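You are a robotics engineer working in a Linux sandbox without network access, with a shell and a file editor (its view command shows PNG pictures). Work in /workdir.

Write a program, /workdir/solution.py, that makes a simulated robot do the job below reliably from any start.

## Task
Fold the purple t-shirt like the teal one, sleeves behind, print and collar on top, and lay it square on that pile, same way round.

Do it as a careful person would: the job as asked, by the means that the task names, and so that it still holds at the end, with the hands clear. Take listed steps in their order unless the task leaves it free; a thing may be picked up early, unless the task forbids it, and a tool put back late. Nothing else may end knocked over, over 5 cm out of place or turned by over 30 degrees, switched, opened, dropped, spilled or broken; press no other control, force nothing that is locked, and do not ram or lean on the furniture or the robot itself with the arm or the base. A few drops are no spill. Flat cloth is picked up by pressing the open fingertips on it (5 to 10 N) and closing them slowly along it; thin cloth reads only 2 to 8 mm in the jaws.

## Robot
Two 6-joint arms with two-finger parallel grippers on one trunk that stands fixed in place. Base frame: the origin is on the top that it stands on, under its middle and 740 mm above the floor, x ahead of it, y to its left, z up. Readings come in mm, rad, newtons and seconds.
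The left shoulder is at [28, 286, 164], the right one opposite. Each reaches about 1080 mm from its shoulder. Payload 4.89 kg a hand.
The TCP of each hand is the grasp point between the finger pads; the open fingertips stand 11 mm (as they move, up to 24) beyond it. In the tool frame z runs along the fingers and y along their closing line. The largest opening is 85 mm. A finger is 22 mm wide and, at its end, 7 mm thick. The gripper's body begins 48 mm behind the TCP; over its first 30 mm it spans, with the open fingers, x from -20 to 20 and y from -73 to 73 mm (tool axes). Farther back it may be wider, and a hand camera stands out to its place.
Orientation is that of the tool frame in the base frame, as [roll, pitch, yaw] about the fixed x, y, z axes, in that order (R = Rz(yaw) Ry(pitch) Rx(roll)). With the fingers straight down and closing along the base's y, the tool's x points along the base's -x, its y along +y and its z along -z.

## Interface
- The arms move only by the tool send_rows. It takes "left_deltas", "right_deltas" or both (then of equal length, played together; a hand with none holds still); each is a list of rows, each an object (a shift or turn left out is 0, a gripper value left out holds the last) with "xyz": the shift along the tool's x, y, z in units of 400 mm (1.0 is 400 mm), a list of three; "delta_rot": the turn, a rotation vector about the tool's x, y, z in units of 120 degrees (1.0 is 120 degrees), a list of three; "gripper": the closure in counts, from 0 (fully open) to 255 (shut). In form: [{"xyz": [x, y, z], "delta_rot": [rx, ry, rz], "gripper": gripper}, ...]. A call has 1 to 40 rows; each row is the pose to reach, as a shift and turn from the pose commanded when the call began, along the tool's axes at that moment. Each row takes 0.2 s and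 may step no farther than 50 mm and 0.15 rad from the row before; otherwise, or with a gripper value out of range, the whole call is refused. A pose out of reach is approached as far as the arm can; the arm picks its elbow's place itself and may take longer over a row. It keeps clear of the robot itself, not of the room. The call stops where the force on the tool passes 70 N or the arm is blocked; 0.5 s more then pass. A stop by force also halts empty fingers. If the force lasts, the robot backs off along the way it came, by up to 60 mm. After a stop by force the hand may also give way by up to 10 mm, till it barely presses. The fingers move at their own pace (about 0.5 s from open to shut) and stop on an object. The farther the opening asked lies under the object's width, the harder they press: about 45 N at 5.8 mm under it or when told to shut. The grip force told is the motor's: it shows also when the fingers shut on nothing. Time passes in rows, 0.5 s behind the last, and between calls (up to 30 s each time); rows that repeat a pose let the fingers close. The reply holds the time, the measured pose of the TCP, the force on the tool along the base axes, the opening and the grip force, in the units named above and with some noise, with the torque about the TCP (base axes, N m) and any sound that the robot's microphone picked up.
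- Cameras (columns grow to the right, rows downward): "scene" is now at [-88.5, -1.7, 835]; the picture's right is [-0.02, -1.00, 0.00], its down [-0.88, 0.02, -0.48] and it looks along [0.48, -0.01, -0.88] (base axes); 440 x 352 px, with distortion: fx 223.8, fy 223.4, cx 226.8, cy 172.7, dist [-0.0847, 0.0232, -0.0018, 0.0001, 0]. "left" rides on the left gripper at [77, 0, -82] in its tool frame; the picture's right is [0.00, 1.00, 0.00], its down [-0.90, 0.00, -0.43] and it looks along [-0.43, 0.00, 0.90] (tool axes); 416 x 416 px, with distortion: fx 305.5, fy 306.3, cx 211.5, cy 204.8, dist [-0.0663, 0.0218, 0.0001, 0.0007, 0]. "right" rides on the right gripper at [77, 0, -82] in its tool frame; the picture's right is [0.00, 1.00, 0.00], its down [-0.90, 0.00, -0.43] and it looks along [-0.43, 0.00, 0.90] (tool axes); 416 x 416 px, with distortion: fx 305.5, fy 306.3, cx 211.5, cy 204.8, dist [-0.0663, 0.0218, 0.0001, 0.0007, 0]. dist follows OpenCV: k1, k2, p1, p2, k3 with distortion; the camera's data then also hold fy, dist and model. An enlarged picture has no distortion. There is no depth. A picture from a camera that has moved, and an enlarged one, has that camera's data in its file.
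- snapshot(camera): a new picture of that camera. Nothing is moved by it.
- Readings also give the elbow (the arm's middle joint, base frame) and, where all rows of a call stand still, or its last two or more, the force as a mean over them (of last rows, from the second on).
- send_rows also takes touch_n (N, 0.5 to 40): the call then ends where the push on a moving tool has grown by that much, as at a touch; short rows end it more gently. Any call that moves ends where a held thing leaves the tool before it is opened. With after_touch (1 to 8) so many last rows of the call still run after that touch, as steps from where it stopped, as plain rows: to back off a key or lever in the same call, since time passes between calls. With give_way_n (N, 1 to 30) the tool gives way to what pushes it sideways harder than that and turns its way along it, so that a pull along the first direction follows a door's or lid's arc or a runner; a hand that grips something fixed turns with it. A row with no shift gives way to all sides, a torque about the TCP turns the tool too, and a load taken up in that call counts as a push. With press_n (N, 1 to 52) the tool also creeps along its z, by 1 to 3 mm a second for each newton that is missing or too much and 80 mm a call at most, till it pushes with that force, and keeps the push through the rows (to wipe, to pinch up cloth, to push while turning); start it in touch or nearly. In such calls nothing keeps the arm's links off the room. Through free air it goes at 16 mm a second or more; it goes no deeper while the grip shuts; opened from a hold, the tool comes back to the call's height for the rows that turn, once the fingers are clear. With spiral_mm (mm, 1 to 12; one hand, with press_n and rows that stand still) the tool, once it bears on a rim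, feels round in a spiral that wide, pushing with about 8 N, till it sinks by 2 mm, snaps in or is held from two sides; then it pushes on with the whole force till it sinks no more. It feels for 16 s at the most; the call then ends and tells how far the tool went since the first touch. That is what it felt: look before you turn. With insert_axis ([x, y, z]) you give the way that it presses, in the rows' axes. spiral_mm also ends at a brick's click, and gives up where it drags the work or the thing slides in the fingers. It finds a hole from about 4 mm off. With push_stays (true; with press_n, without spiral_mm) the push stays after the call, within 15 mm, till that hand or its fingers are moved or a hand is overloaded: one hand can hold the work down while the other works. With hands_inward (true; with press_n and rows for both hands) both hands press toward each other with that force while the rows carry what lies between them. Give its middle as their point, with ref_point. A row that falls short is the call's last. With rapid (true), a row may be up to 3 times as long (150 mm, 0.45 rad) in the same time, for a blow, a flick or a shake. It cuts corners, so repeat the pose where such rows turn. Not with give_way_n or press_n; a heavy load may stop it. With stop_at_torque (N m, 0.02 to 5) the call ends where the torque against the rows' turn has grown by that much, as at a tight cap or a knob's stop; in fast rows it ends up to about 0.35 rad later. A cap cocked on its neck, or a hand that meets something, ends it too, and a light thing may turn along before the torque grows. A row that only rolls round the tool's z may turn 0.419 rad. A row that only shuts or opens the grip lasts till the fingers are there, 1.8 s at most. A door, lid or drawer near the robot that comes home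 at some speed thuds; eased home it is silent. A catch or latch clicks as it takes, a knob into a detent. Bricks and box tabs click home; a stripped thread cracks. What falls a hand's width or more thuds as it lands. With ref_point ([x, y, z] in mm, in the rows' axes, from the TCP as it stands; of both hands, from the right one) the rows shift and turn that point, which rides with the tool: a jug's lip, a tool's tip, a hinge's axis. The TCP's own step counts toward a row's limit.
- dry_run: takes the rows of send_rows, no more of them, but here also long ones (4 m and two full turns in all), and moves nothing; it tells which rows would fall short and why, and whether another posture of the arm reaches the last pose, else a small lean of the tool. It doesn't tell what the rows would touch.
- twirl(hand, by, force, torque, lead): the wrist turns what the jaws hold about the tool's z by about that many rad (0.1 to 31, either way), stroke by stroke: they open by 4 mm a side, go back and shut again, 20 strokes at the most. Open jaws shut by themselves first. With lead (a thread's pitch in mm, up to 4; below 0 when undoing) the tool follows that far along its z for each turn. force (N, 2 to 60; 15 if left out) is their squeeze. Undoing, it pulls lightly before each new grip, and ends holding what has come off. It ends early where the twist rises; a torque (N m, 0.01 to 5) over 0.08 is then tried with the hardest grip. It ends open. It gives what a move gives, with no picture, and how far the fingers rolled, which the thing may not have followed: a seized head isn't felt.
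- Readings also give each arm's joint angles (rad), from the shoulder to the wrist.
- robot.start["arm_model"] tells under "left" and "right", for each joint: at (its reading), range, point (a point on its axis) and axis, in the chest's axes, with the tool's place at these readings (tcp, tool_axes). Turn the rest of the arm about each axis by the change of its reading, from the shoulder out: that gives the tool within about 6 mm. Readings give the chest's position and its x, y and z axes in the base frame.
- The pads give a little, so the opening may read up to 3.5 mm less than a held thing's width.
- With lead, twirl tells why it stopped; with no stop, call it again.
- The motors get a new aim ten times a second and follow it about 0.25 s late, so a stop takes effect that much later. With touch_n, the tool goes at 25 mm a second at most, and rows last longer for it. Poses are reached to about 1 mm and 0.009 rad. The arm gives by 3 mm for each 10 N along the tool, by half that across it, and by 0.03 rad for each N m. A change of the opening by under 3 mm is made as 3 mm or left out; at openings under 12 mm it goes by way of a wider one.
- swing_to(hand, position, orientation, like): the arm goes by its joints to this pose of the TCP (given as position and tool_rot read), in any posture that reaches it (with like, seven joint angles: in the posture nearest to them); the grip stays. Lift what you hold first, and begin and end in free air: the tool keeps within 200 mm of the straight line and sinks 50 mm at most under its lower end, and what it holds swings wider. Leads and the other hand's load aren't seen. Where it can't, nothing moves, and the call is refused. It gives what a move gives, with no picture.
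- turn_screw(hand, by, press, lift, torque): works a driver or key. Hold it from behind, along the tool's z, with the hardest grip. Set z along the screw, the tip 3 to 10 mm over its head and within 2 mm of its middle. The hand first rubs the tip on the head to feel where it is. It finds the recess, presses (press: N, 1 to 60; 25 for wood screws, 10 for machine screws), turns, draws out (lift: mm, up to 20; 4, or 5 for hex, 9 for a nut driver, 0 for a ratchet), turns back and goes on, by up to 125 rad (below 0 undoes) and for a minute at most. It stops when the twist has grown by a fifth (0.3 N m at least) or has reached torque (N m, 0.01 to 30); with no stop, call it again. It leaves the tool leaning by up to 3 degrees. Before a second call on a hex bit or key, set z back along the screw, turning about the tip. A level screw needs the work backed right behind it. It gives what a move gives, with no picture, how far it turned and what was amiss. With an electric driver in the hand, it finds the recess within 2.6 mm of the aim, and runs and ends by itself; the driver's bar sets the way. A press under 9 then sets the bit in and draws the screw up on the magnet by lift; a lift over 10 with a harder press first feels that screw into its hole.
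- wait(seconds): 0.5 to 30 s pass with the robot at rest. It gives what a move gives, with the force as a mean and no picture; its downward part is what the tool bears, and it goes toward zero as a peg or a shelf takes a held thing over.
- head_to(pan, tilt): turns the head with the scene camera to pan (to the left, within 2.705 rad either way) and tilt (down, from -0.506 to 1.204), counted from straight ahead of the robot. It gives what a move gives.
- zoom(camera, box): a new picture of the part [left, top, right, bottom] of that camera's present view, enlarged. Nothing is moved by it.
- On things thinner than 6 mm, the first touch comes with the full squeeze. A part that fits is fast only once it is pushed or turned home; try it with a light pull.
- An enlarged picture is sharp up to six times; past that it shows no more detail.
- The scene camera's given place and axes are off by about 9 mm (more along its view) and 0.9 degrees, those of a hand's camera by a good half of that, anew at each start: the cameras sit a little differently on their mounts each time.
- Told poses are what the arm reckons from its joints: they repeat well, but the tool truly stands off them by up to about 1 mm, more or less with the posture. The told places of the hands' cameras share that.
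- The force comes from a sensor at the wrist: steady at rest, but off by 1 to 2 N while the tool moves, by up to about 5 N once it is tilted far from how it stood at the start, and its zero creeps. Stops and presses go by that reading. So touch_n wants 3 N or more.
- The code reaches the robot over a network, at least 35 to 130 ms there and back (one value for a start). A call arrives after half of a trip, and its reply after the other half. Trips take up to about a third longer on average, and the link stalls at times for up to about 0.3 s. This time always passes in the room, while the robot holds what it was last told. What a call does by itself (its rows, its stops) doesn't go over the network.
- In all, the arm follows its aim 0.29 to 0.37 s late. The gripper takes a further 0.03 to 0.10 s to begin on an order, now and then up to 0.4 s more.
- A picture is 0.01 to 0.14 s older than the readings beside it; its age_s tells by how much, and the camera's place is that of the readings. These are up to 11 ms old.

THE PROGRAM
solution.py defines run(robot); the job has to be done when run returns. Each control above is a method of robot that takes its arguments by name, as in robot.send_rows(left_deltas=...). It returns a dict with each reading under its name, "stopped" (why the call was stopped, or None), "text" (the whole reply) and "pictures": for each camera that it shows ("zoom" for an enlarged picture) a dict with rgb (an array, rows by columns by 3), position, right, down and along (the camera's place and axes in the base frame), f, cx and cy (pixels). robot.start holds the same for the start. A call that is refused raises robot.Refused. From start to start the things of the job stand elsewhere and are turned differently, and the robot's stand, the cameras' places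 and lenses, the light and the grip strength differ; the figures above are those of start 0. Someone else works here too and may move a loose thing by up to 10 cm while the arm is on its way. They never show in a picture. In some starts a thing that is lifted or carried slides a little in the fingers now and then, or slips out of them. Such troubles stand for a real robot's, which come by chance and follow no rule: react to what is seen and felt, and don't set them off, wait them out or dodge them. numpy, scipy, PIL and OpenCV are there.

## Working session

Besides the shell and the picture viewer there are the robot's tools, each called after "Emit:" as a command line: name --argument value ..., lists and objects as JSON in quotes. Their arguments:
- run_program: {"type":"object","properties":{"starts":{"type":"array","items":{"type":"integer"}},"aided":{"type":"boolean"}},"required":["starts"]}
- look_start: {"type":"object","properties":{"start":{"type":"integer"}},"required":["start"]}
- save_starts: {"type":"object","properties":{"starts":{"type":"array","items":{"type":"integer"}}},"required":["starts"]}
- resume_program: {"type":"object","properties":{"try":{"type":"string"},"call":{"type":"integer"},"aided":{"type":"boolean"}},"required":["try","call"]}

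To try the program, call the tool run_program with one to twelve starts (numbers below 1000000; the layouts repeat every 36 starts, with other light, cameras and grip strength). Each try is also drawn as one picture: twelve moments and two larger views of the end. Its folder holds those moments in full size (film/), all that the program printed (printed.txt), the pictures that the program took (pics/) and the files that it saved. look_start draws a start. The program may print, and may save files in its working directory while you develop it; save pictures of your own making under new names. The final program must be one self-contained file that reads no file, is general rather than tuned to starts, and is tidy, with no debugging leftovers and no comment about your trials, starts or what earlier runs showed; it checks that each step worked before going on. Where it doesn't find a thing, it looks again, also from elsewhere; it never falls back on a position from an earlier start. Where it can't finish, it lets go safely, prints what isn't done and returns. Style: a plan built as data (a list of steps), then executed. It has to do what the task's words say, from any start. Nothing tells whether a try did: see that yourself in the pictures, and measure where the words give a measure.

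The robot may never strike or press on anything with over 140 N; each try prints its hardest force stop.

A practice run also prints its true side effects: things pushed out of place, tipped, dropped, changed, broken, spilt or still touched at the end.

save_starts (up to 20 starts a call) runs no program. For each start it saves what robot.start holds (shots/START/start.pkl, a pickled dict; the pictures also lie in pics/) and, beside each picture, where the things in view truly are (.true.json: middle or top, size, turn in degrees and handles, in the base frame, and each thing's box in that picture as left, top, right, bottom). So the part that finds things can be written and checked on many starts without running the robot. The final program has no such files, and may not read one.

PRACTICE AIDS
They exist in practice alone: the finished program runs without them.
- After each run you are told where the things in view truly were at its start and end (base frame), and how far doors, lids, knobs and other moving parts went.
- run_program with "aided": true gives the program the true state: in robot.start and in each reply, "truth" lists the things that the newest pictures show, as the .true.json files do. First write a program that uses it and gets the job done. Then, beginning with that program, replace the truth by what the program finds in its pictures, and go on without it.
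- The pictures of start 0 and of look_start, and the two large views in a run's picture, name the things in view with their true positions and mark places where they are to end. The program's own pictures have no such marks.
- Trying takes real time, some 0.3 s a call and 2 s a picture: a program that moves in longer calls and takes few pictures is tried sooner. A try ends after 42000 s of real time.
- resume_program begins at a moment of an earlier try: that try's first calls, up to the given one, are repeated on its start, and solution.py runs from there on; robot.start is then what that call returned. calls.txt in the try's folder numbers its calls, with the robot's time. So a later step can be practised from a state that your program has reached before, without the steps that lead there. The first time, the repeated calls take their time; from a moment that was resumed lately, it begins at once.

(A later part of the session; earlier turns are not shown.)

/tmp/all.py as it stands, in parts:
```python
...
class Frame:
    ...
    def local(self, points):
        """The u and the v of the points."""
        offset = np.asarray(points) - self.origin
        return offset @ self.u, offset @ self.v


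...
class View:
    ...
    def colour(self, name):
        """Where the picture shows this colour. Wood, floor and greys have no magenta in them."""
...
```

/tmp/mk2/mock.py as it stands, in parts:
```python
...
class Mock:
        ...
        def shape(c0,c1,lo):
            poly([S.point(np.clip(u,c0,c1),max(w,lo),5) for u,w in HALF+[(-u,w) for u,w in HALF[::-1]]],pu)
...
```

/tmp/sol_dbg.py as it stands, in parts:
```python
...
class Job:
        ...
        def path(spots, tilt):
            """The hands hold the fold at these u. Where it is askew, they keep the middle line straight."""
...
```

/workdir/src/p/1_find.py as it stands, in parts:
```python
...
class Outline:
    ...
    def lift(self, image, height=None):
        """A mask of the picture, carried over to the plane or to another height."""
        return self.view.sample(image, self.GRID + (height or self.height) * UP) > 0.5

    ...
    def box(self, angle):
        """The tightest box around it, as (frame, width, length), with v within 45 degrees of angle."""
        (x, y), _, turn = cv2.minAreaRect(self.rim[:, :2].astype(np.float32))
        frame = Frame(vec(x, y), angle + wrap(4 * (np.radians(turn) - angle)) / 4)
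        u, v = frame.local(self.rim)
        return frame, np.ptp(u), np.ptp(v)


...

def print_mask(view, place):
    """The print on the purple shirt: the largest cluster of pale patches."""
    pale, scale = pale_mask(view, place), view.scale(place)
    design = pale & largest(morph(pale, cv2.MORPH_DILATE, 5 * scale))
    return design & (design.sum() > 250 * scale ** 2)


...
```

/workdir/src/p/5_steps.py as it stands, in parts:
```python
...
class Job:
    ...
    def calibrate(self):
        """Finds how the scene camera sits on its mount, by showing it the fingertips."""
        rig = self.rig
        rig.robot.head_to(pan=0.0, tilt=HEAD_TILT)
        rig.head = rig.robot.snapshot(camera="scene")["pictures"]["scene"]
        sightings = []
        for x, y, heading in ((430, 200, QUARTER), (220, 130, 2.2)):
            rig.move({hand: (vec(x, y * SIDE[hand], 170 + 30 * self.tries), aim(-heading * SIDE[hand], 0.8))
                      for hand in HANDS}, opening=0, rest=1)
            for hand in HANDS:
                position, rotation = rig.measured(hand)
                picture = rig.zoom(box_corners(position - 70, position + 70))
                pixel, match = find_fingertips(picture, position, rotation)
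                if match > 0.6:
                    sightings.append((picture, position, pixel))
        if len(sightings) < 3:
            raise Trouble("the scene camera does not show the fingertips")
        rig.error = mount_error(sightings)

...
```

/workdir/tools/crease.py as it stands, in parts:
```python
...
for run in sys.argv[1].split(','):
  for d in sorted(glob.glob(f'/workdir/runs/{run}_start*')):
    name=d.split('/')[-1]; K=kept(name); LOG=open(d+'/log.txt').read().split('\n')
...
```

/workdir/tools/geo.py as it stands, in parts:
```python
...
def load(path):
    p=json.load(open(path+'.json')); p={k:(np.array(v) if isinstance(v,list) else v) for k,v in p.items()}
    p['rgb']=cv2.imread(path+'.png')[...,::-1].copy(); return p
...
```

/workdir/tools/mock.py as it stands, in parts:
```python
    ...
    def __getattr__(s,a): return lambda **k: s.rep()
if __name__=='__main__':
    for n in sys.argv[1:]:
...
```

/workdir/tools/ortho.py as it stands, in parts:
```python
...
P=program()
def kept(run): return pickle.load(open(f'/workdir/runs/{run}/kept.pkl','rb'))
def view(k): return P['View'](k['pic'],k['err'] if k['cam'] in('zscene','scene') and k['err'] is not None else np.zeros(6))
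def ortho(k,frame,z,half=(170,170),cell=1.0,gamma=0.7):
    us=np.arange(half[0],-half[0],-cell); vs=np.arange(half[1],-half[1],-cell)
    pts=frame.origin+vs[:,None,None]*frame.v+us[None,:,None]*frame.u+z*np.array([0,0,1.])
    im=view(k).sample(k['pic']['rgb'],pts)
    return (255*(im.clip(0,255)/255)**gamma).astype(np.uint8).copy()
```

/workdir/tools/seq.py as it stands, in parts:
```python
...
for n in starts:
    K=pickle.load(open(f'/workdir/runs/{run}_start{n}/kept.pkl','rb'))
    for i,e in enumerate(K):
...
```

Emit:
run_program --starts '[144,145,146,147,148,149,150,151,152,153,154,155]'

```text
start 144: the program ran to its end; ended at 174 s after 101 calls; force stops 0; side effects: none; picture: runs/030_start144/film.png
truly, at the start (base frame, mm): purple t-shirt middle [348.0, -59.0, 24.0], its own corners (two of the hem, then the upper outer ends) [[372.0, -40.0, 1.0], [347.0, -38.0, 1.0], [313.0, -101.0, 1.0], [328.0, 21.0, 7.0]], the middle of its top edge [373.0, -114.0, 10.0], 23% lying open; folded teal t-shirt middle [256.0, 260.0, 31.0], turned 77.0 degrees; folded yellow t-shirt middle [257.0, 259.0, 10.0], turned 75.0 degrees
truly, at the end (base frame, mm): purple t-shirt middle [274.0, 250.0, 58.0], its own corners (two of the hem, then the upper outer ends) [[166.0, 195.0, 43.0], [238.0, 321.0, 52.0], [223.0, 211.0, 57.0], [247.0, 291.0, 54.0]], the middle of its top edge [142.0, 269.0, 43.0], 29% lying open
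The purple t-shirt lies folded on the pile.

start 145: the program ran to its end; ended at 196 s after 105 calls; force stops 0; side effects: none; picture: runs/030_start145/film.png
truly, at the start (base frame, mm): purple t-shirt middle [293.0, -31.0, 24.0], its own corners (two of the hem, then the upper outer ends) [[324.0, -30.0, 1.0], [304.0, -14.0, 1.0], [241.0, -45.0, 1.0], [324.0, 45.0, 7.0]], the middle of its top edge [282.0, -91.0, 10.0], 24% lying open; folded teal t-shirt middle [305.0, 244.0, 31.0], turned 109.0 degrees; folded yellow t-shirt middle [307.0, 238.0, 10.0], turned 106.0 degrees
truly, at the end (base frame, mm): purple t-shirt middle [320.0, 250.0, 57.0], its own corners (two of the hem, then the upper outer ends) [[261.0, 197.0, 43.0], [242.0, 281.0, 50.0], [280.0, 207.0, 60.0], [292.0, 273.0, 47.0]], the middle of its top edge [199.0, 201.0, 43.0], 29% lying open; folded teal t-shirt middle [305.0, 244.0, 31.0], turned 109.0 degrees
The purple t-shirt lies folded on the pile.

start 146: the program ran to its end; ended at 184 s after 105 calls; force stops 0; side effects: none; picture: runs/030_start146/film.png
truly, at the start (base frame, mm): purple t-shirt middle [257.0, -36.0, 24.0], its own corners (two of the hem, then the upper outer ends) [[288.0, -38.0, 1.0], [270.0, -20.0, 1.0], [203.0, -45.0, 1.0], [295.0, 37.0, 7.0]], the middle of its top edge [240.0, -95.0, 10.0], 23% lying open
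truly, at the end (base frame, mm): purple t-shirt middle [138.0, 220.0, 57.0], its own corners (two of the hem, then the upper outer ends) [[99.0, 158.0, 43.0], [84.0, 253.0, 48.0], [79.0, 196.0, 46.0], [87.0, 221.0, 43.0]], the middle of its top edge [3.0, 180.0, 30.0], 30% lying open; folded teal t-shirt middle [125.0, 217.0, 31.0], turned 106.0 degrees; folded yellow t-shirt middle [126.0, 209.0, 10.0], turned 104.0 degrees
The purple t-shirt lies folded on the pile.

start 147: the program ran to its end; ended at 184 s after 157 calls; force stops 0; side effects: none; picture: runs/030_start147/film.png
truly, at the start (base frame, mm): purple t-shirt middle [320.0, -118.0, 24.0], its own corners (two of the hem, then the upper outer ends) [[349.0, -106.0, 1.0], [325.0, -97.0, 1.0], [275.0, -148.0, 1.0], [325.0, -35.0, 7.0]], the middle of its top edge [329.0, -178.0, 10.0], 23% lying open; folded teal t-shirt middle [292.0, 219.0, 31.0], turned 121.0 degrees; folded yellow t-shirt middle [296.0, 221.0, 10.0], turned 119.0 degrees
truly, at the end (base frame, mm): purple t-shirt middle [304.0, 223.0, 56.0], its own corners (two of the hem, then the upper outer ends) [[274.0, 126.0, 44.0], [240.0, 243.0, 49.0], [257.0, 169.0, 50.0], [254.0, 230.0, 54.0]], the middle of its top edge [192.0, 150.0, 36.0], 31% lying open; folded teal t-shirt middle [292.0, 219.0, 31.0], turned 121.0 degrees
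The purple t-shirt lies folded on the pile.

start 148: the program ran to its end; ended at 171 s after 100 calls; force stops 0; side effects: none; picture: runs/030_start148/film.png
truly, at the start (base frame, mm): purple t-shirt middle [370.0, -100.0, 24.0], its own corners (two of the hem, then the upper outer ends) [[397.0, -85.0, 1.0], [373.0, -79.0, 1.0], [329.0, -134.0, 1.0], [365.0, -17.0, 7.0]], the middle of its top edge [386.0, -158.0, 10.0], 24% lying open; folded teal t-shirt middle [259.0, 283.0, 31.0], turned 76.0 degrees
truly, at the end (base frame, mm): purple t-shirt middle [279.0, 272.0, 56.0], its own corners (two of the hem, then the upper outer ends) [[176.0, 237.0, 49.0], [207.0, 347.0, 47.0], [239.0, 250.0, 58.0], [242.0, 315.0, 50.0]], the middle of its top edge [164.0, 305.0, 43.0], 28% lying open
The purple t-shirt lies folded on the pile.

start 149: the program ran to its end; ended at 182 s after 119 calls; force stops 0; side effects: none; picture: runs/030_start149/film.png
truly, at the start (base frame, mm): purple t-shirt middle [320.0, -120.0, 24.0], its own corners (two of the hem, then the upper outer ends) [[349.0, -111.0, 1.0], [326.0, -100.0, 1.0], [271.0, -145.0, 1.0], [333.0, -38.0, 7.0]], the middle of its top edge [322.0, -180.0, 10.0], 24% lying open; folded teal t-shirt middle [287.0, 246.0, 31.0], turned 102.0 degrees; folded yellow t-shirt middle [287.0, 237.0, 10.0], turned 99.0 degrees
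truly, at the end (base frame, mm): purple t-shirt middle [300.0, 244.0, 58.0], its own corners (two of the hem, then the upper outer ends) [[220.0, 194.0, 45.0], [228.0, 276.0, 49.0], [272.0, 191.0, 64.0], [265.0, 285.0, 62.0]], the middle of its top edge [174.0, 208.0, 41.0], 28% lying open
The purple t-shirt lies folded on the pile.

start 150: the program ran to its end; ended at 173 s after 151 calls; force stops 0; side effects: none; picture: runs/030_start150/film.png
truly, at the start (base frame, mm): purple t-shirt middle [305.0, -124.0, 24.0], its own corners (two of the hem, then the upper outer ends) [[335.0, -127.0, 1.0], [318.0, -108.0, 1.0], [251.0, -129.0, 1.0], [347.0, -53.0, 7.0]], the middle of its top edge [284.0, -181.0, 10.0], 24% lying open; folded teal t-shirt middle [216.0, 180.0, 31.0], turned 69.0 degrees; folded yellow t-shirt middle [218.0, 172.0, 10.0], turned 66.0 degrees
truly, at the end (base frame, mm): purple t-shirt middle [232.0, 171.0, 57.0], its own corners (two of the hem, then the upper outer ends) [[150.0, 154.0, 44.0], [191.0, 233.0, 58.0], [213.0, 229.0, 58.0], [220.0, 211.0, 48.0]], the middle of its top edge [107.0, 228.0, 41.0], 30% lying open
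The purple t-shirt lies folded on the pile.

start 151: the program ran to its end; ended at 184 s after 119 calls; force stops 0; side effects: none; picture: runs/030_start151/film.png
truly, at the start (base frame, mm): purple t-shirt middle [233.0, -93.0, 24.0], its own corners (two of the hem, then the upper outer ends) [[260.0, -79.0, 1.0], [236.0, -72.0, 1.0], [190.0, -126.0, 1.0], [231.0, -10.0, 7.0]], the middle of its top edge [246.0, -152.0, 10.0], 23% lying open; folded teal t-shirt middle [202.0, 119.0, 31.0], turned 83.0 degrees; folded yellow t-shirt middle [204.0, 122.0, 10.0], turned 80.0 degrees
truly, at the end (base frame, mm): purple t-shirt middle [209.0, 118.0, 60.0], its own corners (two of the hem, then the upper outer ends) [[156.0, 85.0, 43.0], [148.0, 162.0, 46.0], [148.0, 128.0, 61.0], [153.0, 125.0, 51.0]], the middle of its top edge [84.0, 133.0, 41.0], 27% lying open
The purple t-shirt lies folded on the pile.

start 152: the program ran to its end; ended at 187 s after 101 calls; force stops 0; side effects: none; picture: runs/030_start152/film.png
truly, at the start (base frame, mm): purple t-shirt middle [359.0, -54.0, 24.0], its own corners (two of the hem, then the upper outer ends) [[388.0, -47.0, 1.0], [366.0, -35.0, 1.0], [310.0, -78.0, 1.0], [373.0, 27.0, 7.0]], the middle of its top edge [359.0, -115.0, 10.0], 23% lying open
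truly, at the end (base frame, mm): purple t-shirt middle [299.0, 275.0, 58.0], its own corners (two of the hem, then the upper outer ends) [[199.0, 255.0, 43.0], [232.0, 359.0, 52.0], [258.0, 250.0, 68.0], [266.0, 325.0, 53.0]], the middle of its top edge [181.0, 308.0, 43.0], 27% lying open
The purple t-shirt lies folded on the pile.

start 153: the program ran to its end; ended at 175 s after 102 calls; force stops 0; side effects: none; picture: runs/030_start153/film.png
truly, at the start (base frame, mm): purple t-shirt middle [410.0, -144.0, 24.0], its own corners (two of the hem, then the upper outer ends) [[438.0, -132.0, 1.0], [414.0, -124.0, 1.0], [365.0, -175.0, 1.0], [412.0, -61.0, 7.0]], the middle of its top edge [420.0, -204.0, 10.0], 23% lying open
truly, at the end (base frame, mm): purple t-shirt middle [254.0, 254.0, 57.0], its own corners (two of the hem, then the upper outer ends) [[163.0, 207.0, 43.0], [217.0, 324.0, 56.0], [193.0, 240.0, 55.0], [228.0, 306.0, 55.0]], the middle of its top edge [124.0, 284.0, 40.0], 30% lying open
The purple t-shirt lies folded on the pile.

start 154: the program ran to its end; ended at 806 s after 484 calls; force stops 0; side effects: none; picture: runs/030_start154/film.png
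truly, at the start (base frame, mm): purple t-shirt middle [338.0, -99.0, 24.0], its own corners (two of the hem, then the upper outer ends) [[369.0, -98.0, 1.0], [349.0, -82.0, 1.0], [286.0, -113.0, 1.0], [370.0, -23.0, 7.0]], the middle of its top edge [327.0, -159.0, 10.0], 23% lying open; folded teal t-shirt middle [286.0, 277.0, 31.0], turned 112.0 degrees; folded yellow t-shirt middle [288.0, 273.0, 10.0], turned 109.0 degrees
truly, at the end (base frame, mm): purple t-shirt middle [297.0, 279.0, 56.0], its own corners (two of the hem, then the upper outer ends) [[240.0, 213.0, 43.0], [214.0, 322.0, 44.0], [265.0, 239.0, 64.0], [254.0, 291.0, 47.0]], the middle of its top edge [173.0, 227.0, 35.0], 31% lying open
Could not see it lie spread: a sleeve is curled up.
Could not see the hem lie flat: the hem does not lie flat.
Could not see the hem lie flat: the shirt has no straight end.
Could not see the hem lie flat: the hem does not lie flat.
Could not see the hem lie flat: the hem does not lie flat.
Could not see the hem lie flat: the hem does not lie flat.
Could not see the hem lie flat: the hem does not lie flat.
The purple t-shirt lies folded on the pile.

start 155: the program ran to its end; ended at 186 s after 126 calls; force stops 0; side effects: none; picture: runs/030_start155/film.png
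truly, at the start (base frame, mm): purple t-shirt middle [295.0, -89.0, 24.0], its own corners (two of the hem, then the upper outer ends) [[325.0, -85.0, 1.0], [304.0, -71.0, 1.0], [244.0, -108.0, 1.0], [318.0, -10.0, 7.0]], the middle of its top edge [289.0, -150.0, 10.0], 24% lying open
truly, at the end (base frame, mm): purple t-shirt middle [281.0, 293.0, 57.0], its own corners (two of the hem, then the upper outer ends) [[184.0, 268.0, 44.0], [265.0, 372.0, 47.0], [217.0, 287.0, 60.0], [261.0, 343.0, 51.0]], the middle of its top edge [153.0, 341.0, 42.0], 30% lying open
The purple t-shirt lies folded on the pile.
```

```bash
cd /workdir; ls runs/030_start144 runs/030_start144/film; ls runs/030_start144/pics | tail -8; cat runs/030_start144/pics/$(ls runs/030_start144/pics | grep json | tail -1); cat tools/ortho.py; cat tools/packs.py; tail -5 runs/030_start144/calls.txt | cut -c1-250
```

```text
runs/030_start144:
calls.txt
film
film.png
pics
printed.txt
solution.py

runs/030_start144/film:
00_0s.png
01_7s.png
02_19s.png
03_40s.png
04_54s.png
05_69s.png
06_84s.png
07_97s.png
08_111s.png
09_138s.png
10_159s.png
11_174s.png
115_zoom.json
115_zoom.png
116_zoom.json
116_zoom.png
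122_zoom.json
122_zoom.png
123_zoom.json
123_zoom.png
{"position": [-81.4, 0.0, 842.2], "right": [0.0006, -1.0, 0.0], "down": [-0.826, -0.0005, -0.5636], "along": [0.5636, 0.0003, -0.826], "f": 891.9, "cx": 493.9, "cy": -35.1, "age_s": 0.037}import pickle,sys,numpy as np,cv2,glob,importlib.util
def program():
    ns={}
    exec(''.join(open(f).read() for f in sorted(glob.glob('/workdir/src/p/*.py'))),ns); return ns
P=program()
def kept(run): return pickle.load(open(f'/workdir/runs/{run}/kept.pkl','rb'))
def view(k): return P['View'](k['pic'],k['err'] if k['cam'] in('zscene','scene') and k['err'] is not None else np.zeros(6))
def ortho(k,frame,z,half=(170,170),cell=1.0,gamma=0.7):
    us=np.arange(half[0],-half[0],-cell); vs=np.arange(half[1],-half[1],-cell)
    pts=frame.origin+vs[:,None,None]*frame.v+us[None,:,None]*frame.u+z*np.array([0,0,1.])
    im=view(k).sample(k['pic']['rgb'],pts)
    return (255*(im.clip(0,255)/255)**gamma).astype(np.uint8).copy()
import sys; sys.path.insert(0,'/workdir/tools')
from ortho import *
# packs.py RUN starts: packet before stacking (mirrored, as if turned over) above the result
A=[];B=[]; c=0.95
for n in sys.argv[2].split(','):
    K=kept(f'{sys.argv[1]}_start{n}')
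    L=[k for k in K if k['tag']=='check_packet']
    if not L: continue
    k=L[-1]; v=view(k); o=P['Outline'](v,v.colour('purple'),12,'s')
    ang=float([l for l in open(f'/workdir/runs/{sys.argv[1]}_start{n}/log.txt') if l.startswith('site')][-1].split()[-1])
    f,w,d=o.box(ang); u,vv=f.local(o.rim)
    e=(abs(u)<65)&(vv<0); sl,off=np.polyfit(u[e],vv[e],1)
    st=np.arange(-85,75,10.); lo,hi=P['rim_span'](o,f,st); ms,mo=np.polyfit(st,(lo+hi)/2,1)
    im=ortho(k,f,12,half=(125,140),cell=c)[:,::-1].copy(); h,ww=im.shape[:2]
    cv2.rectangle(im,(int(ww/2-94.5/c),int(h/2-114.5/c)),(int(ww/2+94.5/c),int(h/2+114.5/c)),(255,255,0),1)
    cv2.putText(im,f"{n} {w:.0f}x{d:.0f} skew {np.degrees(np.arctan(sl)+np.arctan(ms)):.1f}",(3,16),0,0.5,(255,255,0),1); A.append(im)
    k=K[-1]; T=[t for kk in K for name,t in kk['things'].items() if 'teal' in name]
    F=P['Frame'](np.array(T[-1]['centre']),np.radians(T[-1]['yaw']+90)) if T else P['find_pile'](view([k for k in K if k['tag']=='survey'][-1])).frame
    im=ortho(k,F,58,half=(125,140),cell=c)
    cv2.rectangle(im,(int(ww/2-94.5/c),int(h/2-114.5/c)),(int(ww/2+94.5/c),int(h/2+114.5/c)),(255,255,0),1)
    t=k['truth']
    if t:
        C=np.array([F.local(np.array(q)) for q in t['corners']])
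        for u,v in list(C)+[F.local(np.array(t['neck']))]: cv2.circle(im,(int(ww/2-u/c),int(h/2-v/c)),3,(0,255,0),-1)
        print(n,'u',C[:,0].min().round(),C[:,0].max().round(),'v',C[:,1].min().round(),'neck',np.round(F.local(np.array(t['neck']))),'top',t['top_z'],'hem',[np.round(F.local(np.array(q))).astype(int).tolist() for q in t['own_corners'][:2]])
    B.append(im)
m=int(sys.argv[3]) if len(sys.argv)>3 else 6
A+=[A[0]*0]*(-len(A)%m); B+=[B[0]*0]*(-len(B)%m)
cv2.imwrite('/workdir/view/b.png',np.vstack([np.hstack(X[i:i+m]) for i in range(0,len(A),m) for X in (A,B)])[...,::-1])
97 169.4 s send_rows
98 171.1 s send_rows
99 174.1 s send_rows
100 174.2 s zoom
101 174.2 s zoom
```

View /workdir/runs/030_start144/film.png

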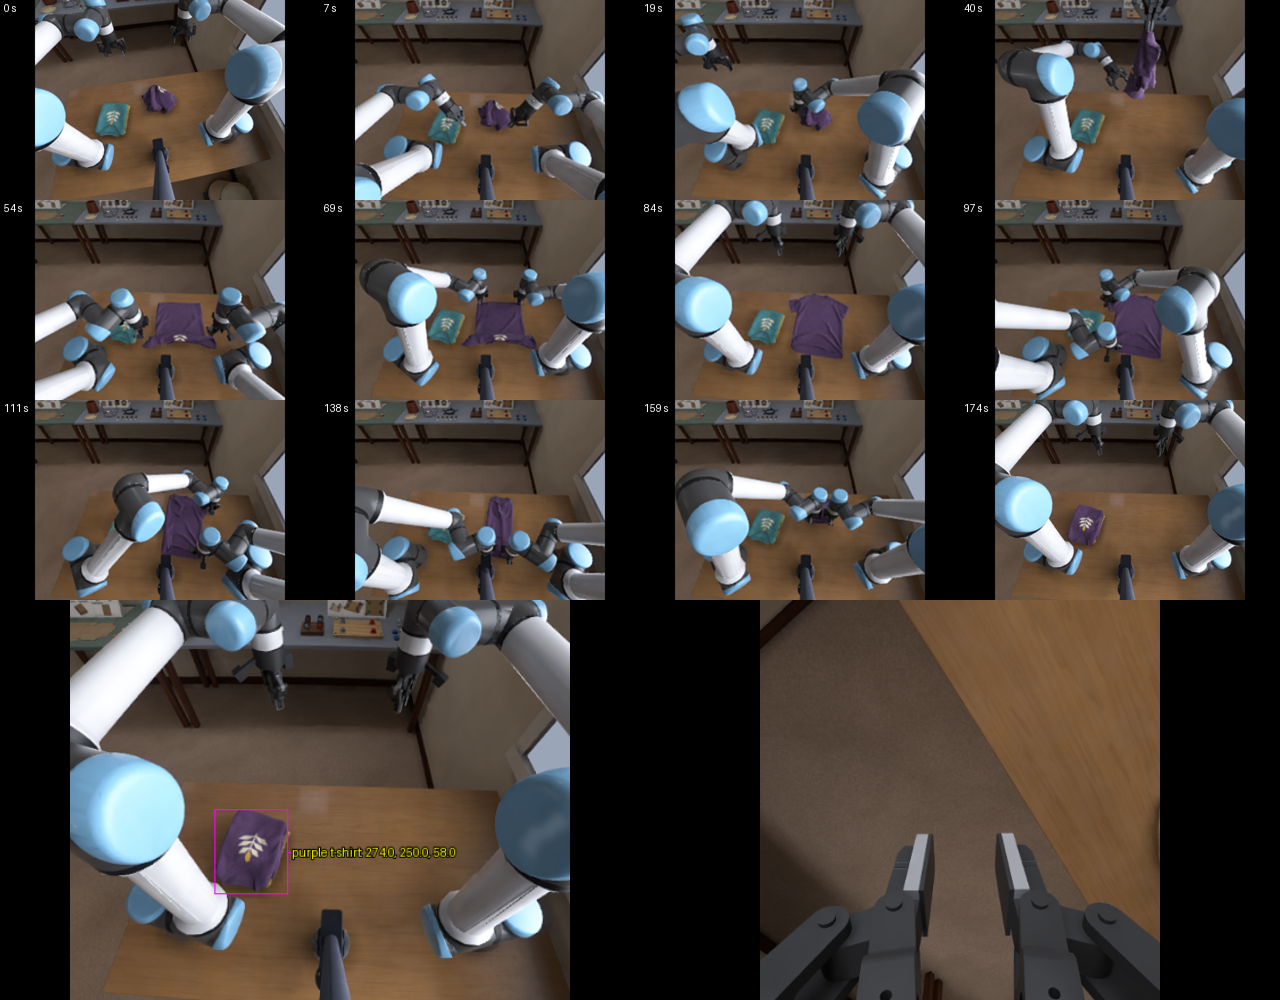

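```bash
cd /workdir; cat > tools/end.py <<'EOF'
import sys; sys.path.insert(0,'/workdir/tools')
from ortho import *
import json,os
from PIL import Image
def pics(d):
    out=[]
    for j in sorted(glob.glob(d+'/pics/*.json'),key=lambda s:int(os.path.basename(s).split('_')[0])):
        if 'true' in j: continue
        p=json.load(open(j)); p['rgb']=np.array(Image.open(j[:-5]+'.png').convert('RGB')); p['name']=os.path.basename(j)[:-5]; out.append(p)
    return out
def error(L):
    Z=[p for p in L if 'zoom' in p['name']][:4]; S=[]; i=0
    for x,y,heading in ((430,200,np.pi/2),(220,130,2.2)):
        for hand in P['HANDS']:
            pos=P['vec'](x,y*P['SIDE'][hand],170); rot=P['leaned'](hand,pos,P['aim'](-heading*P['SIDE'][hand],0.8))
            px,m=P['find_fingertips'](Z[i],pos,rot)
            if m>0.6: S.append((Z[i],pos,px))
            i+=1
    return P['mount_error'](S)
def piles(L,err):
    out=[]
    for p in L:
        if 'zoom' not in p['name'] or p['f']<1000: continue
        try:
            q=P['find_pile'](P['View'](p,err))
            if abs(q.width-178)<12 and abs(q.length-219)<12: out.append((p,q))
        except Exception: pass
    return out
def orth(p,err,frame,z,half,cell,gamma=0.7):
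    return ortho(dict(pic=p,err=err,cam='zscene' if 'zoom' in p['name'] else 'hand'),frame,z,half,cell,gamma)
if __name__=='__main__':
    run=sys.argv[1]; ns=sys.argv[2].split(',') if len(sys.argv)>2 and sys.argv[2]!='all' else [d.split('start')[-1] for d in sorted(glob.glob(f'/workdir/runs/{run}_start*'))]
    m=int(sys.argv[3]) if len(sys.argv)>3 else 4; c=float(sys.argv[4]) if len(sys.argv)>4 else 0.8
    A=[]
    for n in ns:
        L=pics(f'/workdir/runs/{run}_start{n}'); err=error(L); Q=piles(L,err); F=Q[-1][1].frame
        p=[p for p in L if 'zoom' in p['name']][-1]
        v=P['View'](p,err); o=P['Outline'](v,v.colour('purple'),62,'s'); f,w,l=o.box(F.angle); u,vv=F.local(o.rim)
        pts=o.GRID[o.lift(P['print_mask'](v,o.middle),75)]
        pu,pv=f.local(pts) if len(pts) else (np.array([99]),np.array([99]))
        print(f"{n}: pile {F.origin[:2].round()} {np.degrees(F.angle)-90:.0f} | {w:.0f}x{l:.0f} turn {np.degrees(P['wrap'](f.angle-F.angle)):.0f} fill {o.area/w/l:.2f} edges L {u.max()-94.5:.0f} R {-u.min()-94.5:.0f} top {vv.max()-114.5:.0f} bottom {-vv.min()-114.5:.0f} print {pu.mean():.0f} {pv.mean():.0f} last {L[-1]['name']}")
        for q,z in [(p,62)]+([(L[-1],57)] if 'zoom' not in L[-1]['name'] else []):
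            im=orth(q,err,F,z,(130,150),c); h,ww=im.shape[:2]
            cv2.rectangle(im,(int(ww/2-94.5/c),int(h/2-114.5/c)),(int(ww/2+94.5/c),int(h/2+114.5/c)),(255,255,0),1)
            cv2.putText(im,n,(3,16),0,0.55,(255,255,0),1); A.append(im)
    A+=[A[0]*0]*(-len(A)%m)
    cv2.imwrite('/workdir/view/b.png',np.vstack([np.hstack(A[i:i+m]) for i in range(0,len(A),m)])[...,::-1])
EOF
python3 tools/end.py 030
```

```text
Traceback (most recent call last):
  File "/workdir/tools/end.py", line 36, in <module>
    L=pics(f'/workdir/runs/{run}_start{n}'); err=error(L); Q=piles(L,err); F=Q[-1][1].frame
                                                                             ~^^^^
IndexError: list index out of range
```

View /workdir/view/b.png

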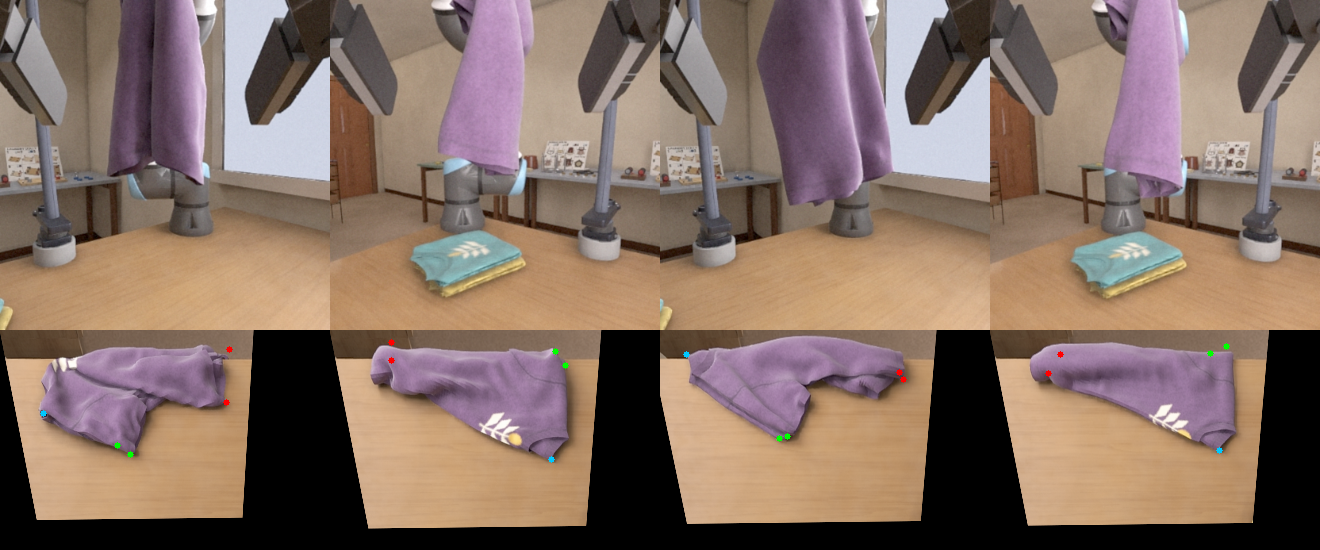

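```bash
cd /workdir; python3 - <<'EOF'
import sys; sys.path.insert(0,'tools')
from end import *
L=pics('runs/030_start144')
print([(p['name'],p['rgb'].shape[:2],round(p['f'])) for p in L])
EOF
```

```text
[('000_left', (416, 416), 306), ('000_scene', (352, 440), 239), ('000_right', (416, 416), 306), ('002_scene', (352, 440), 239), ('004_zoom', (351, 440), 1474), ('005_zoom', (351, 440), 1474), ('008_zoom', (351, 440), 1319), ('009_zoom', (351, 440), 1297), ('011_zoom', (351, 440), 638), ('012_zoom', (351, 440), 261), ('013_zoom', (351, 440), 841), ('014_zoom', (351, 440), 312), ('015_zoom', (351, 440), 1101), ('018_right', (416, 416), 306), ('020_right', (416, 416), 306), ('030_left', (416, 416), 306), ('032_left', (416, 416), 306), ('034_left', (416, 416), 306), ('037_left', (416, 416), 306), ('046_zoom', (351, 440), 312), ('047_zoom', (351, 440), 655), ('048_zoom', (351, 440), 261), ('049_zoom', (351, 440), 860), ('064_zoom', (351, 440), 312), ('065_zoom', (351, 440), 607), ('067_zoom', (351, 440), 312), ('068_zoom', (351, 440), 612), ('069_zoom', (351, 440), 261), ('070_zoom', (351, 440), 850), ('081_zoom', (351, 440), 312), ('082_zoom', (351, 440), 612), ('083_zoom', (351, 440), 261), ('084_zoom', (351, 440), 850), ('095_zoom', (351, 440), 312), ('096_zoom', (351, 440), 622), ('106_zoom', (351, 440), 312), ('107_zoom', (351, 440), 1199), ('115_zoom', (351, 440), 261), ('116_zoom', (351, 440), 850), ('122_zoom', (351, 440), 312), ('123_zoom', (351, 440), 892)]
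```

```bash
cd /workdir; sed -i "s/p\['f'\]<1000/p['f']<700/" tools/end.py; python3 tools/end.py 030
```

```text
144: pile [256. 260.] 79 | 196x254 turn 3 fill 0.88 edges L 15 R -3 top 13 bottom 11 print 2 1 last 123_zoom
145: pile [303. 243.] -250 | 195x248 turn 3 fill 0.88 edges L 1 R 6 top 15 bottom 6 print 15 -4 last 128_zoom
146: pile [125. 216.] -252 | 184x259 turn 2 fill 0.80 edges L 4 R -6 top 23 bottom 3 print 4 -0 last 128_left
147: pile [291. 216.] -239 | 197x259 turn -1 fill 0.89 edges L 6 R 3 top 25 bottom 4 print 7 -4 last 180_zoom
148: pile [260. 281.] 78 | 208x229 turn 1 fill 0.86 edges L 21 R -3 top -6 bottom 6 print 3 -9 last 122_zoom
149: pile [284. 243.] -257 | 179x248 turn 3 fill 0.90 edges L 3 R -11 top 21 bottom -1 print 5 -5 last 142_zoom
150: pile [216. 179.] 71 | 194x243 turn -1 fill 0.88 edges L 8 R -3 top 15 bottom 1 print -1 -6 last 174_zoom
151: pile [200. 118.] 84 | 183x244 turn -0 fill 0.89 edges L 0 R -6 top 16 bottom -1 print -3 -2 last 143_zoom
152: pile [284. 283.] 71 | 190x235 turn 2 fill 0.88 edges L 8 R -0 top 2 bottom 4 print 12 -10 last 124_zoom
153: pile [240. 255.] 81 | 205x250 turn -3 fill 0.88 edges L 10 R 5 top 18 bottom 7 print -3 1 last 125_zoom
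154: pile [284. 274.] -247 | 199x252 turn -1 fill 0.89 edges L 5 R 4 top 25 bottom 1 print 9 -4 last 533_zoom
155: pile [264. 297.] 71 | 189x252 turn 3 fill 0.90 edges L 6 R -1 top 14 bottom 4 print 5 -2 last 149_zoom
```

View /workdir/view/b.png

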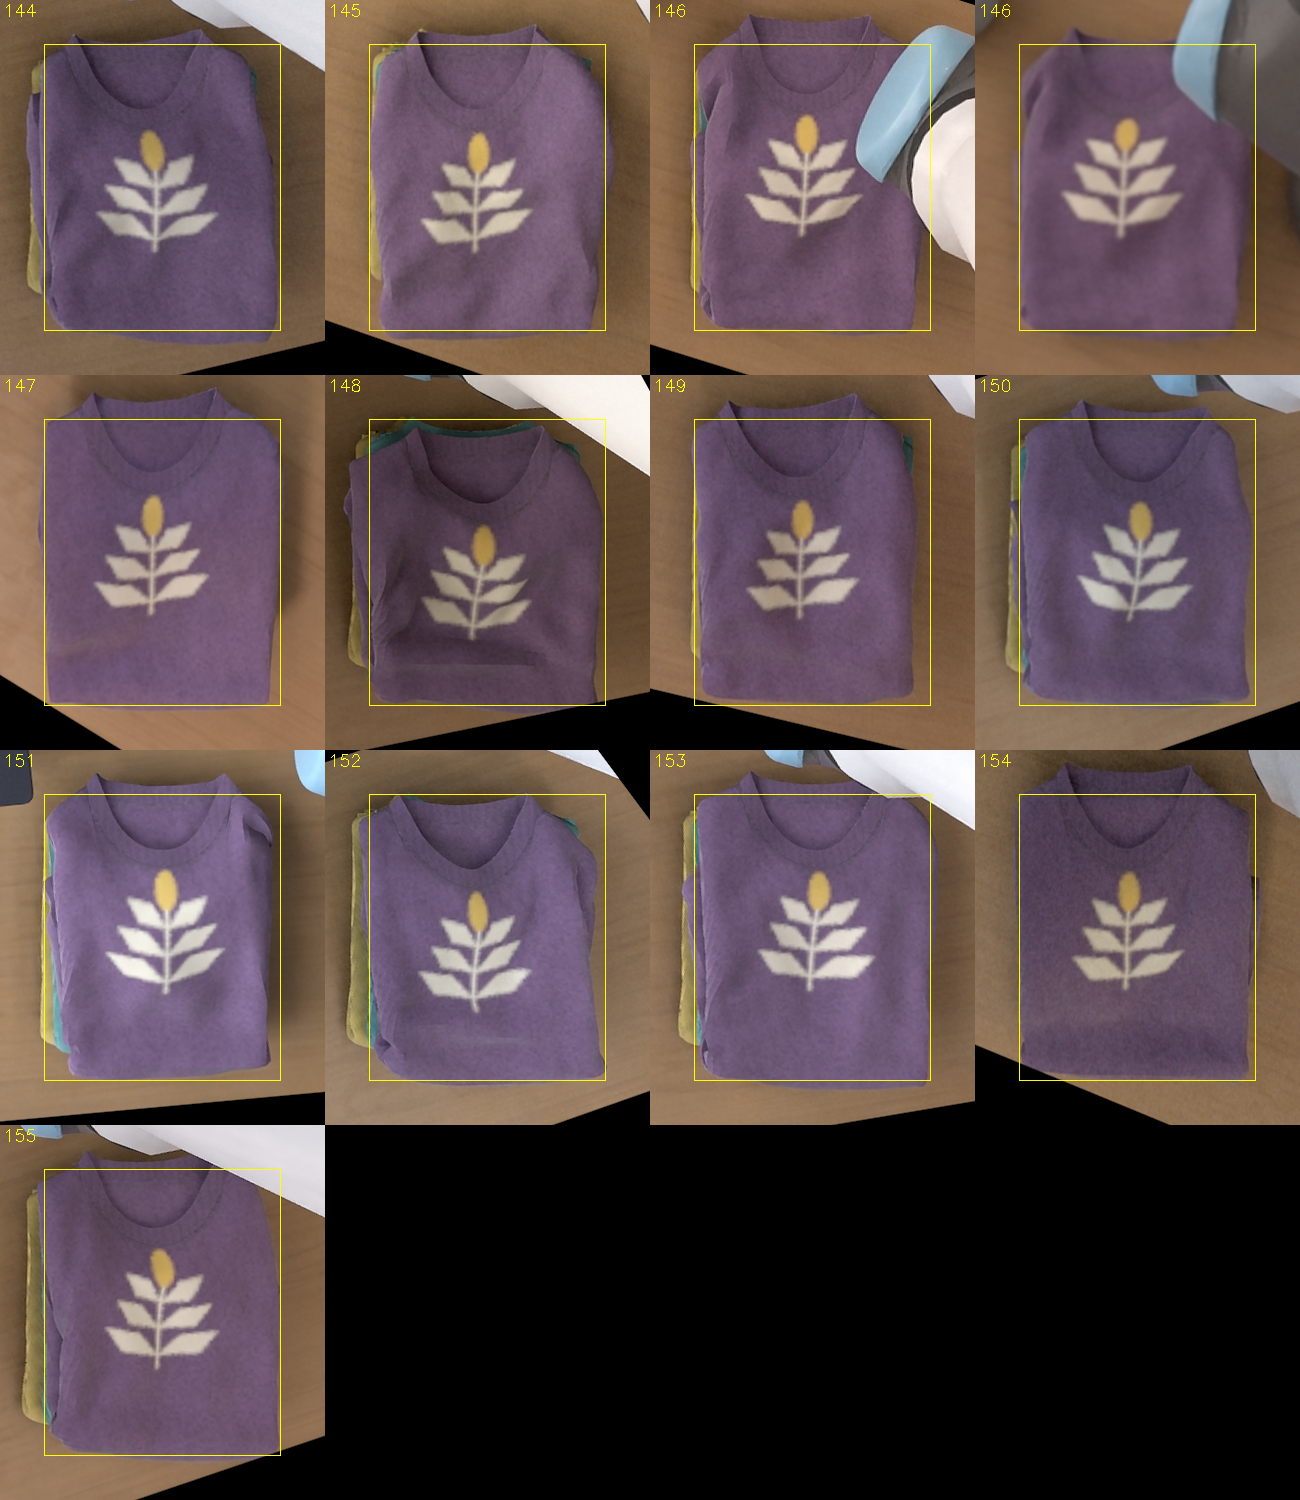

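```bash
cd /workdir; python3 - <<'EOF'
import sys; sys.path.insert(0,'tools')
from ortho import *
import os
first=True
for d in sorted(glob.glob('runs/02[6789]_start*')):
    name=d.split('/')[-1]
    if not os.path.exists(d+'/kept.pkl'): continue
    K=kept(name); L=[k for k in K if k['tag']=='check_pile' and k['cam']=='zscene']
    T_=[k for k in K if k['tag']=='top']
    if not L or not T_: continue
    T=[t for kk in K for nm,t in kk['things'].items() if 'teal' in nm][-1]; F=P['Frame'](np.array(T['centre']),np.radians(T['yaw']+90))
    t=T_[-1]['truth']
    if first: print(T); print(t); first=False
    k=L[-1]; v=view(k); o=P['Outline'](v,v.colour('purple'),62,'s'); u,w=F.local(o.rim)
    v2=view(T_[-1]); o2=P['Outline'](v2,v2.colour('purple'),50,'s'); u2,w2=F.local(o2.rim)
    C=np.array([F.local(np.array(q)) for q in t['corners']])
    print(f"{name} scene top {w.max():4.0f} bot {w.min():4.0f} | hand top {w2.max():4.0f} bot {w2.min():4.0f} | true corners v {C[:,1].min():4.0f} {C[:,1].max():4.0f} u {C[:,0].min():4.0f} {C[:,0].max():4.0f} neck {F.local(np.array(t['neck']))[1]:4.0f} z {t['neck'][2]:.0f} size {t.get('size')} hem v {[round(F.local(np.array(q))[1]) for q in t['own_corners'][:2]]}")
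EOF
```

```text
{'name': 'folded teal t-shirt', 'centre': [286.0, 277.0, 31.0], 'size': [189.0, 229.0, 21.0], 'yaw': 112.0, 'tilt': 0, 'foot_top_z': [21.0, 42.0]}
{'name': 'purple t-shirt', 'centre': [298.0, 283.0, 58.0], 'corners': [[343.0, 394.0, 52.0], [164.0, 331.0, 50.0], [229.0, 160.0, 46.0], [414.0, 233.0, 70.0]], 'top_z': 82.0, 'own_corners': [[239.0, 202.0, 43.0], [223.0, 306.0, 45.0], [251.0, 241.0, 57.0], [268.0, 306.0, 49.0]], 'lies_open': 0.29, 'neck': [181.0, 237.0, 43.0]}
026_start10 scene top  135 bot -113 | hand top  121 bot -121 | true corners v -102   97 u  -96   89 neck  112 z 43 size None hem v [72, 48]
026_start11 scene top  104 bot -123 | hand top  111 bot -120 | true corners v -109   86 u  -92   98 neck   90 z 44 size None hem v [73, 82]
026_start17 scene top  142 bot -116 | hand top  130 bot -118 | true corners v -109  111 u  -94   86 neck  120 z 40 size None hem v [53, 41]
026_start18 scene top   89 bot -128 | hand top   98 bot -128 | true corners v -117   93 u -106   88 neck   81 z 52 size None hem v [92, 57]
026_start21 scene top   96 bot -127 | hand top  102 bot -118 | true corners v -118  100 u  -95   89 neck   87 z 44 size None hem v [68, 61]
026_start22 scene top  132 bot -119 | hand top  121 bot -121 | true corners v -110  109 u  -87  102 neck  116 z 42 size None hem v [55, 48]
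026_start23 scene top  123 bot -116 | hand top  114 bot -118 | true corners v -108   91 u  -91   93 neck  103 z 43 size None hem v [74, 78]
026_start28 scene top  127 bot -118 | hand top  126 bot -123 | true corners v -103  101 u  -92   92 neck  115 z 42 size None hem v [70, 42]
026_start29 scene top  116 bot -123 | hand top  122 bot -116 | true corners v -106   82 u  -96   95 neck  103 z 43 size None hem v [48, 71]
026_start4 scene top  120 bot -125 | hand top  117 bot -127 | true corners v -115   91 u  -90   99 neck  101 z 43 size None hem v [73, 61]
026_start8 scene top  121 bot -116 | hand top  120 bot -115 | true corners v -110   95 u -104   95 neck  107 z 43 size None hem v [81, 69]
027_start18 scene top   96 bot -125 | hand top  102 bot -121 | true corners v -116   88 u -114   90 neck   90 z 44 size None hem v [94, 72]
027_start19 scene top  128 bot -118 | hand top  128 bot -118 | true corners v -103  100 u  -89   97 neck  115 z 42 size None hem v [71, 55]
027_start36 scene top  130 bot -119 | hand top  131 bot -121 | true corners v -108  106 u  -86   92 neck  119 z 40 size None hem v [69, 52]
027_start37 scene top  136 bot -124 | hand top  126 bot -119 | true corners v -111  117 u  -94   83 neck  114 z 43 size None hem v [61, 56]
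027_start39 scene top  128 bot -124 | hand top  127 bot -121 | true corners v -114  104 u  -87   84 neck  114 z 43 size None hem v [54, 44]
027_start41 scene top  133 bot -123 | hand top  126 bot -121 | true corners v -112  127 u  -85   89 neck  119 z 41 size None hem v [76, 52]
027_start45 scene top  109 bot -125 | hand top  119 bot -114 | true corners v -116  107 u  -91   86 neck   98 z 43 size None hem v [83, 55]
027_start60 scene top  125 bot -121 | hand top  121 bot -118 | true corners v -110  118 u  -89   80 neck  109 z 43 size None hem v [54, 64]
027_start61 scene top  140 bot -121 | hand top  130 bot -124 | true corners v -111  111 u  -90   95 neck  119 z 37 size None hem v [31, 40]
027_start63 scene top  125 bot -116 | hand top  124 bot -109 | true corners v -114  101 u  -92   85 neck  106 z 43 size None hem v [50, 57]
027_start67 scene top  129 bot -116 | hand top  131 bot -110 | true corners v -105   98 u  -97   87 neck  113 z 43 size None hem v [74, 77]
027_start70 scene top  115 bot -121 | hand top  125 bot -112 | true corners v -111   98 u  -88   89 neck  103 z 43 size None hem v [57, 76]
028_start101 scene top  131 bot -119 | hand top  117 bot -120 | true corners v -111  105 u  -95   94 neck  115 z 43 size None hem v [74, 41]
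028_start50 scene top  129 bot -122 | hand top  120 bot -131 | true corners v -108  101 u  -92   90 neck  113 z 43 size None hem v [58, 41]
028_start56 scene top  138 bot -129 | hand top  128 bot -125 | true corners v -117  107 u  -86   85 neck  119 z 39 size None hem v [37, 32]
028_start62 scene top  110 bot -118 | hand top  116 bot -131 | true corners v -108  102 u  -88   92 neck  115 z 43 size None hem v [61, 36]
028_start66 scene top  108 bot -121 | hand top  104 bot -129 | true corners v -115   95 u  -96  101 neck   95 z 53 size None hem v [79, 97]
028_start74 scene top  126 bot -126 | hand top  122 bot -128 | true corners v -119  119 u  -78   76 neck  118 z 43 size None hem v [32, 58]
028_start79 scene top  137 bot -118 | hand top  132 bot -116 | true corners v -114  131 u  -97  100 neck  119 z 39 size None hem v [66, 24]
028_start84 scene top  124 bot -117 | hand top  126 bot -120 | true corners v -105  112 u  -95   91 neck  113 z 42 size None hem v [45, 79]
028_start87 scene top  109 bot -134 | hand top  102 bot -139 | true corners v -114  107 u  -65   98 neck   98 z 43 size None hem v [33, 28]
028_start90 scene top  103 bot -134 | hand top  102 bot -136 | true corners v -118   88 u  -99  100 neck  101 z 44 size None hem v [59, 37]
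028_start93 scene top   97 bot -127 | hand top  113 bot -127 | true corners v -107   90 u  -93   92 neck   95 z 43 size None hem v [57, 71]
029_start108 scene top  133 bot -120 | hand top  133 bot -122 | true corners v -110  121 u  -94   80 neck  118 z 43 size None hem v [62, 26]
029_start110 scene top  126 bot -125 | hand top  120 bot -124 | true corners v -112  125 u  -82   77 neck  117 z 43 size None hem v [46, 38]
029_start112 scene top  130 bot -115 | hand top  117 bot -125 | true corners v -109  103 u  -89   86 neck  107 z 44 size None hem v [74, 42]
029_start114 scene top  134 bot -120 | hand top  135 bot -124 | true corners v -111  134 u  -84   96 neck  121 z 39 size None hem v [53, 47]
029_start115 scene top  118 bot -131 | hand top  107 bot -130 | true corners v -114  114 u  -89   88 neck  105 z 43 size None hem v [43, 46]
029_start117 scene top  129 bot -116 | hand top  121 bot -123 | true corners v -108  114 u -102   85 neck  116 z 43 size None hem v [60, 54]
029_start120 scene top  118 bot -119 | hand top  112 bot -127 | true corners v -111  102 u -107   81 neck  104 z 43 size None hem v [61, 64]
029_start121 scene top  128 bot -113 | hand top  125 bot -117 | true corners v -106  121 u  -86   85 neck  115 z 43 size None hem v [60, 73]
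029_start123 scene top  112 bot -121 | hand top  115 bot -127 | true corners v -115  109 u  -70   94 neck   68 z 55 size None hem v [110, 88]
029_start129 scene top  100 bot -128 | hand top  109 bot -133 | true corners v -117  111 u  -84   92 neck  101 z 43 size None hem v [58, 64]
029_start137 scene top  110 bot -121 | hand top  113 bot -116 | true corners v -110  107 u  -78   81 neck  102 z 47 size None hem v [78, 67]
```

```bash
cd /workdir; cat > tools/lies.py <<'EOF'
import sys; sys.path.insert(0,'/workdir/tools')
from end import *
# lies.py RUN start cols: every close look at the lying shirt, from above
d=f'/workdir/runs/{sys.argv[1]}_start{sys.argv[2]}'; m=int(sys.argv[3]) if len(sys.argv)>3 else 5
lo,hi=(int(a) for a in sys.argv[4].split(':')) if len(sys.argv)>4 else (0,10**6)
L=pics(d); err=error(L); A=[]; F=P['Frame'](P['vec'](300,0),0.0)
for a,b in zip(L,L[1:]):
    if 'zoom' in a['name'] and 'zoom' in b['name'] and int(a['name'].split('_')[0])+1==int(b['name'].split('_')[0]) and a['f']<420 and lo<=int(a['name'].split('_')[0])<=hi:
        v=P['View'](b,err)
        if v.colour('purple').mean()<0.08: continue
        im=orth(a,err,F,5,(400,310),2.7); im2=orth(b,err,F,5,(400,310),2.7); k=im2.sum(-1)>0; k=cv2.erode(k.astype(np.uint8),np.ones((3,3)))>0; im[k]=im2[k]
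        cv2.putText(im,b['name'],(3,14),0,0.45,(255,255,0),1); A.append(im)
A+=[A[0]*0]*(-len(A)%m)
cv2.imwrite('/workdir/view/b.png',np.vstack([np.hstack(A[i:i+m]) for i in range(0,len(A),m)])[...,::-1])
EOF
python3 tools/lies.py 030 154
```

```text
(no output)
```

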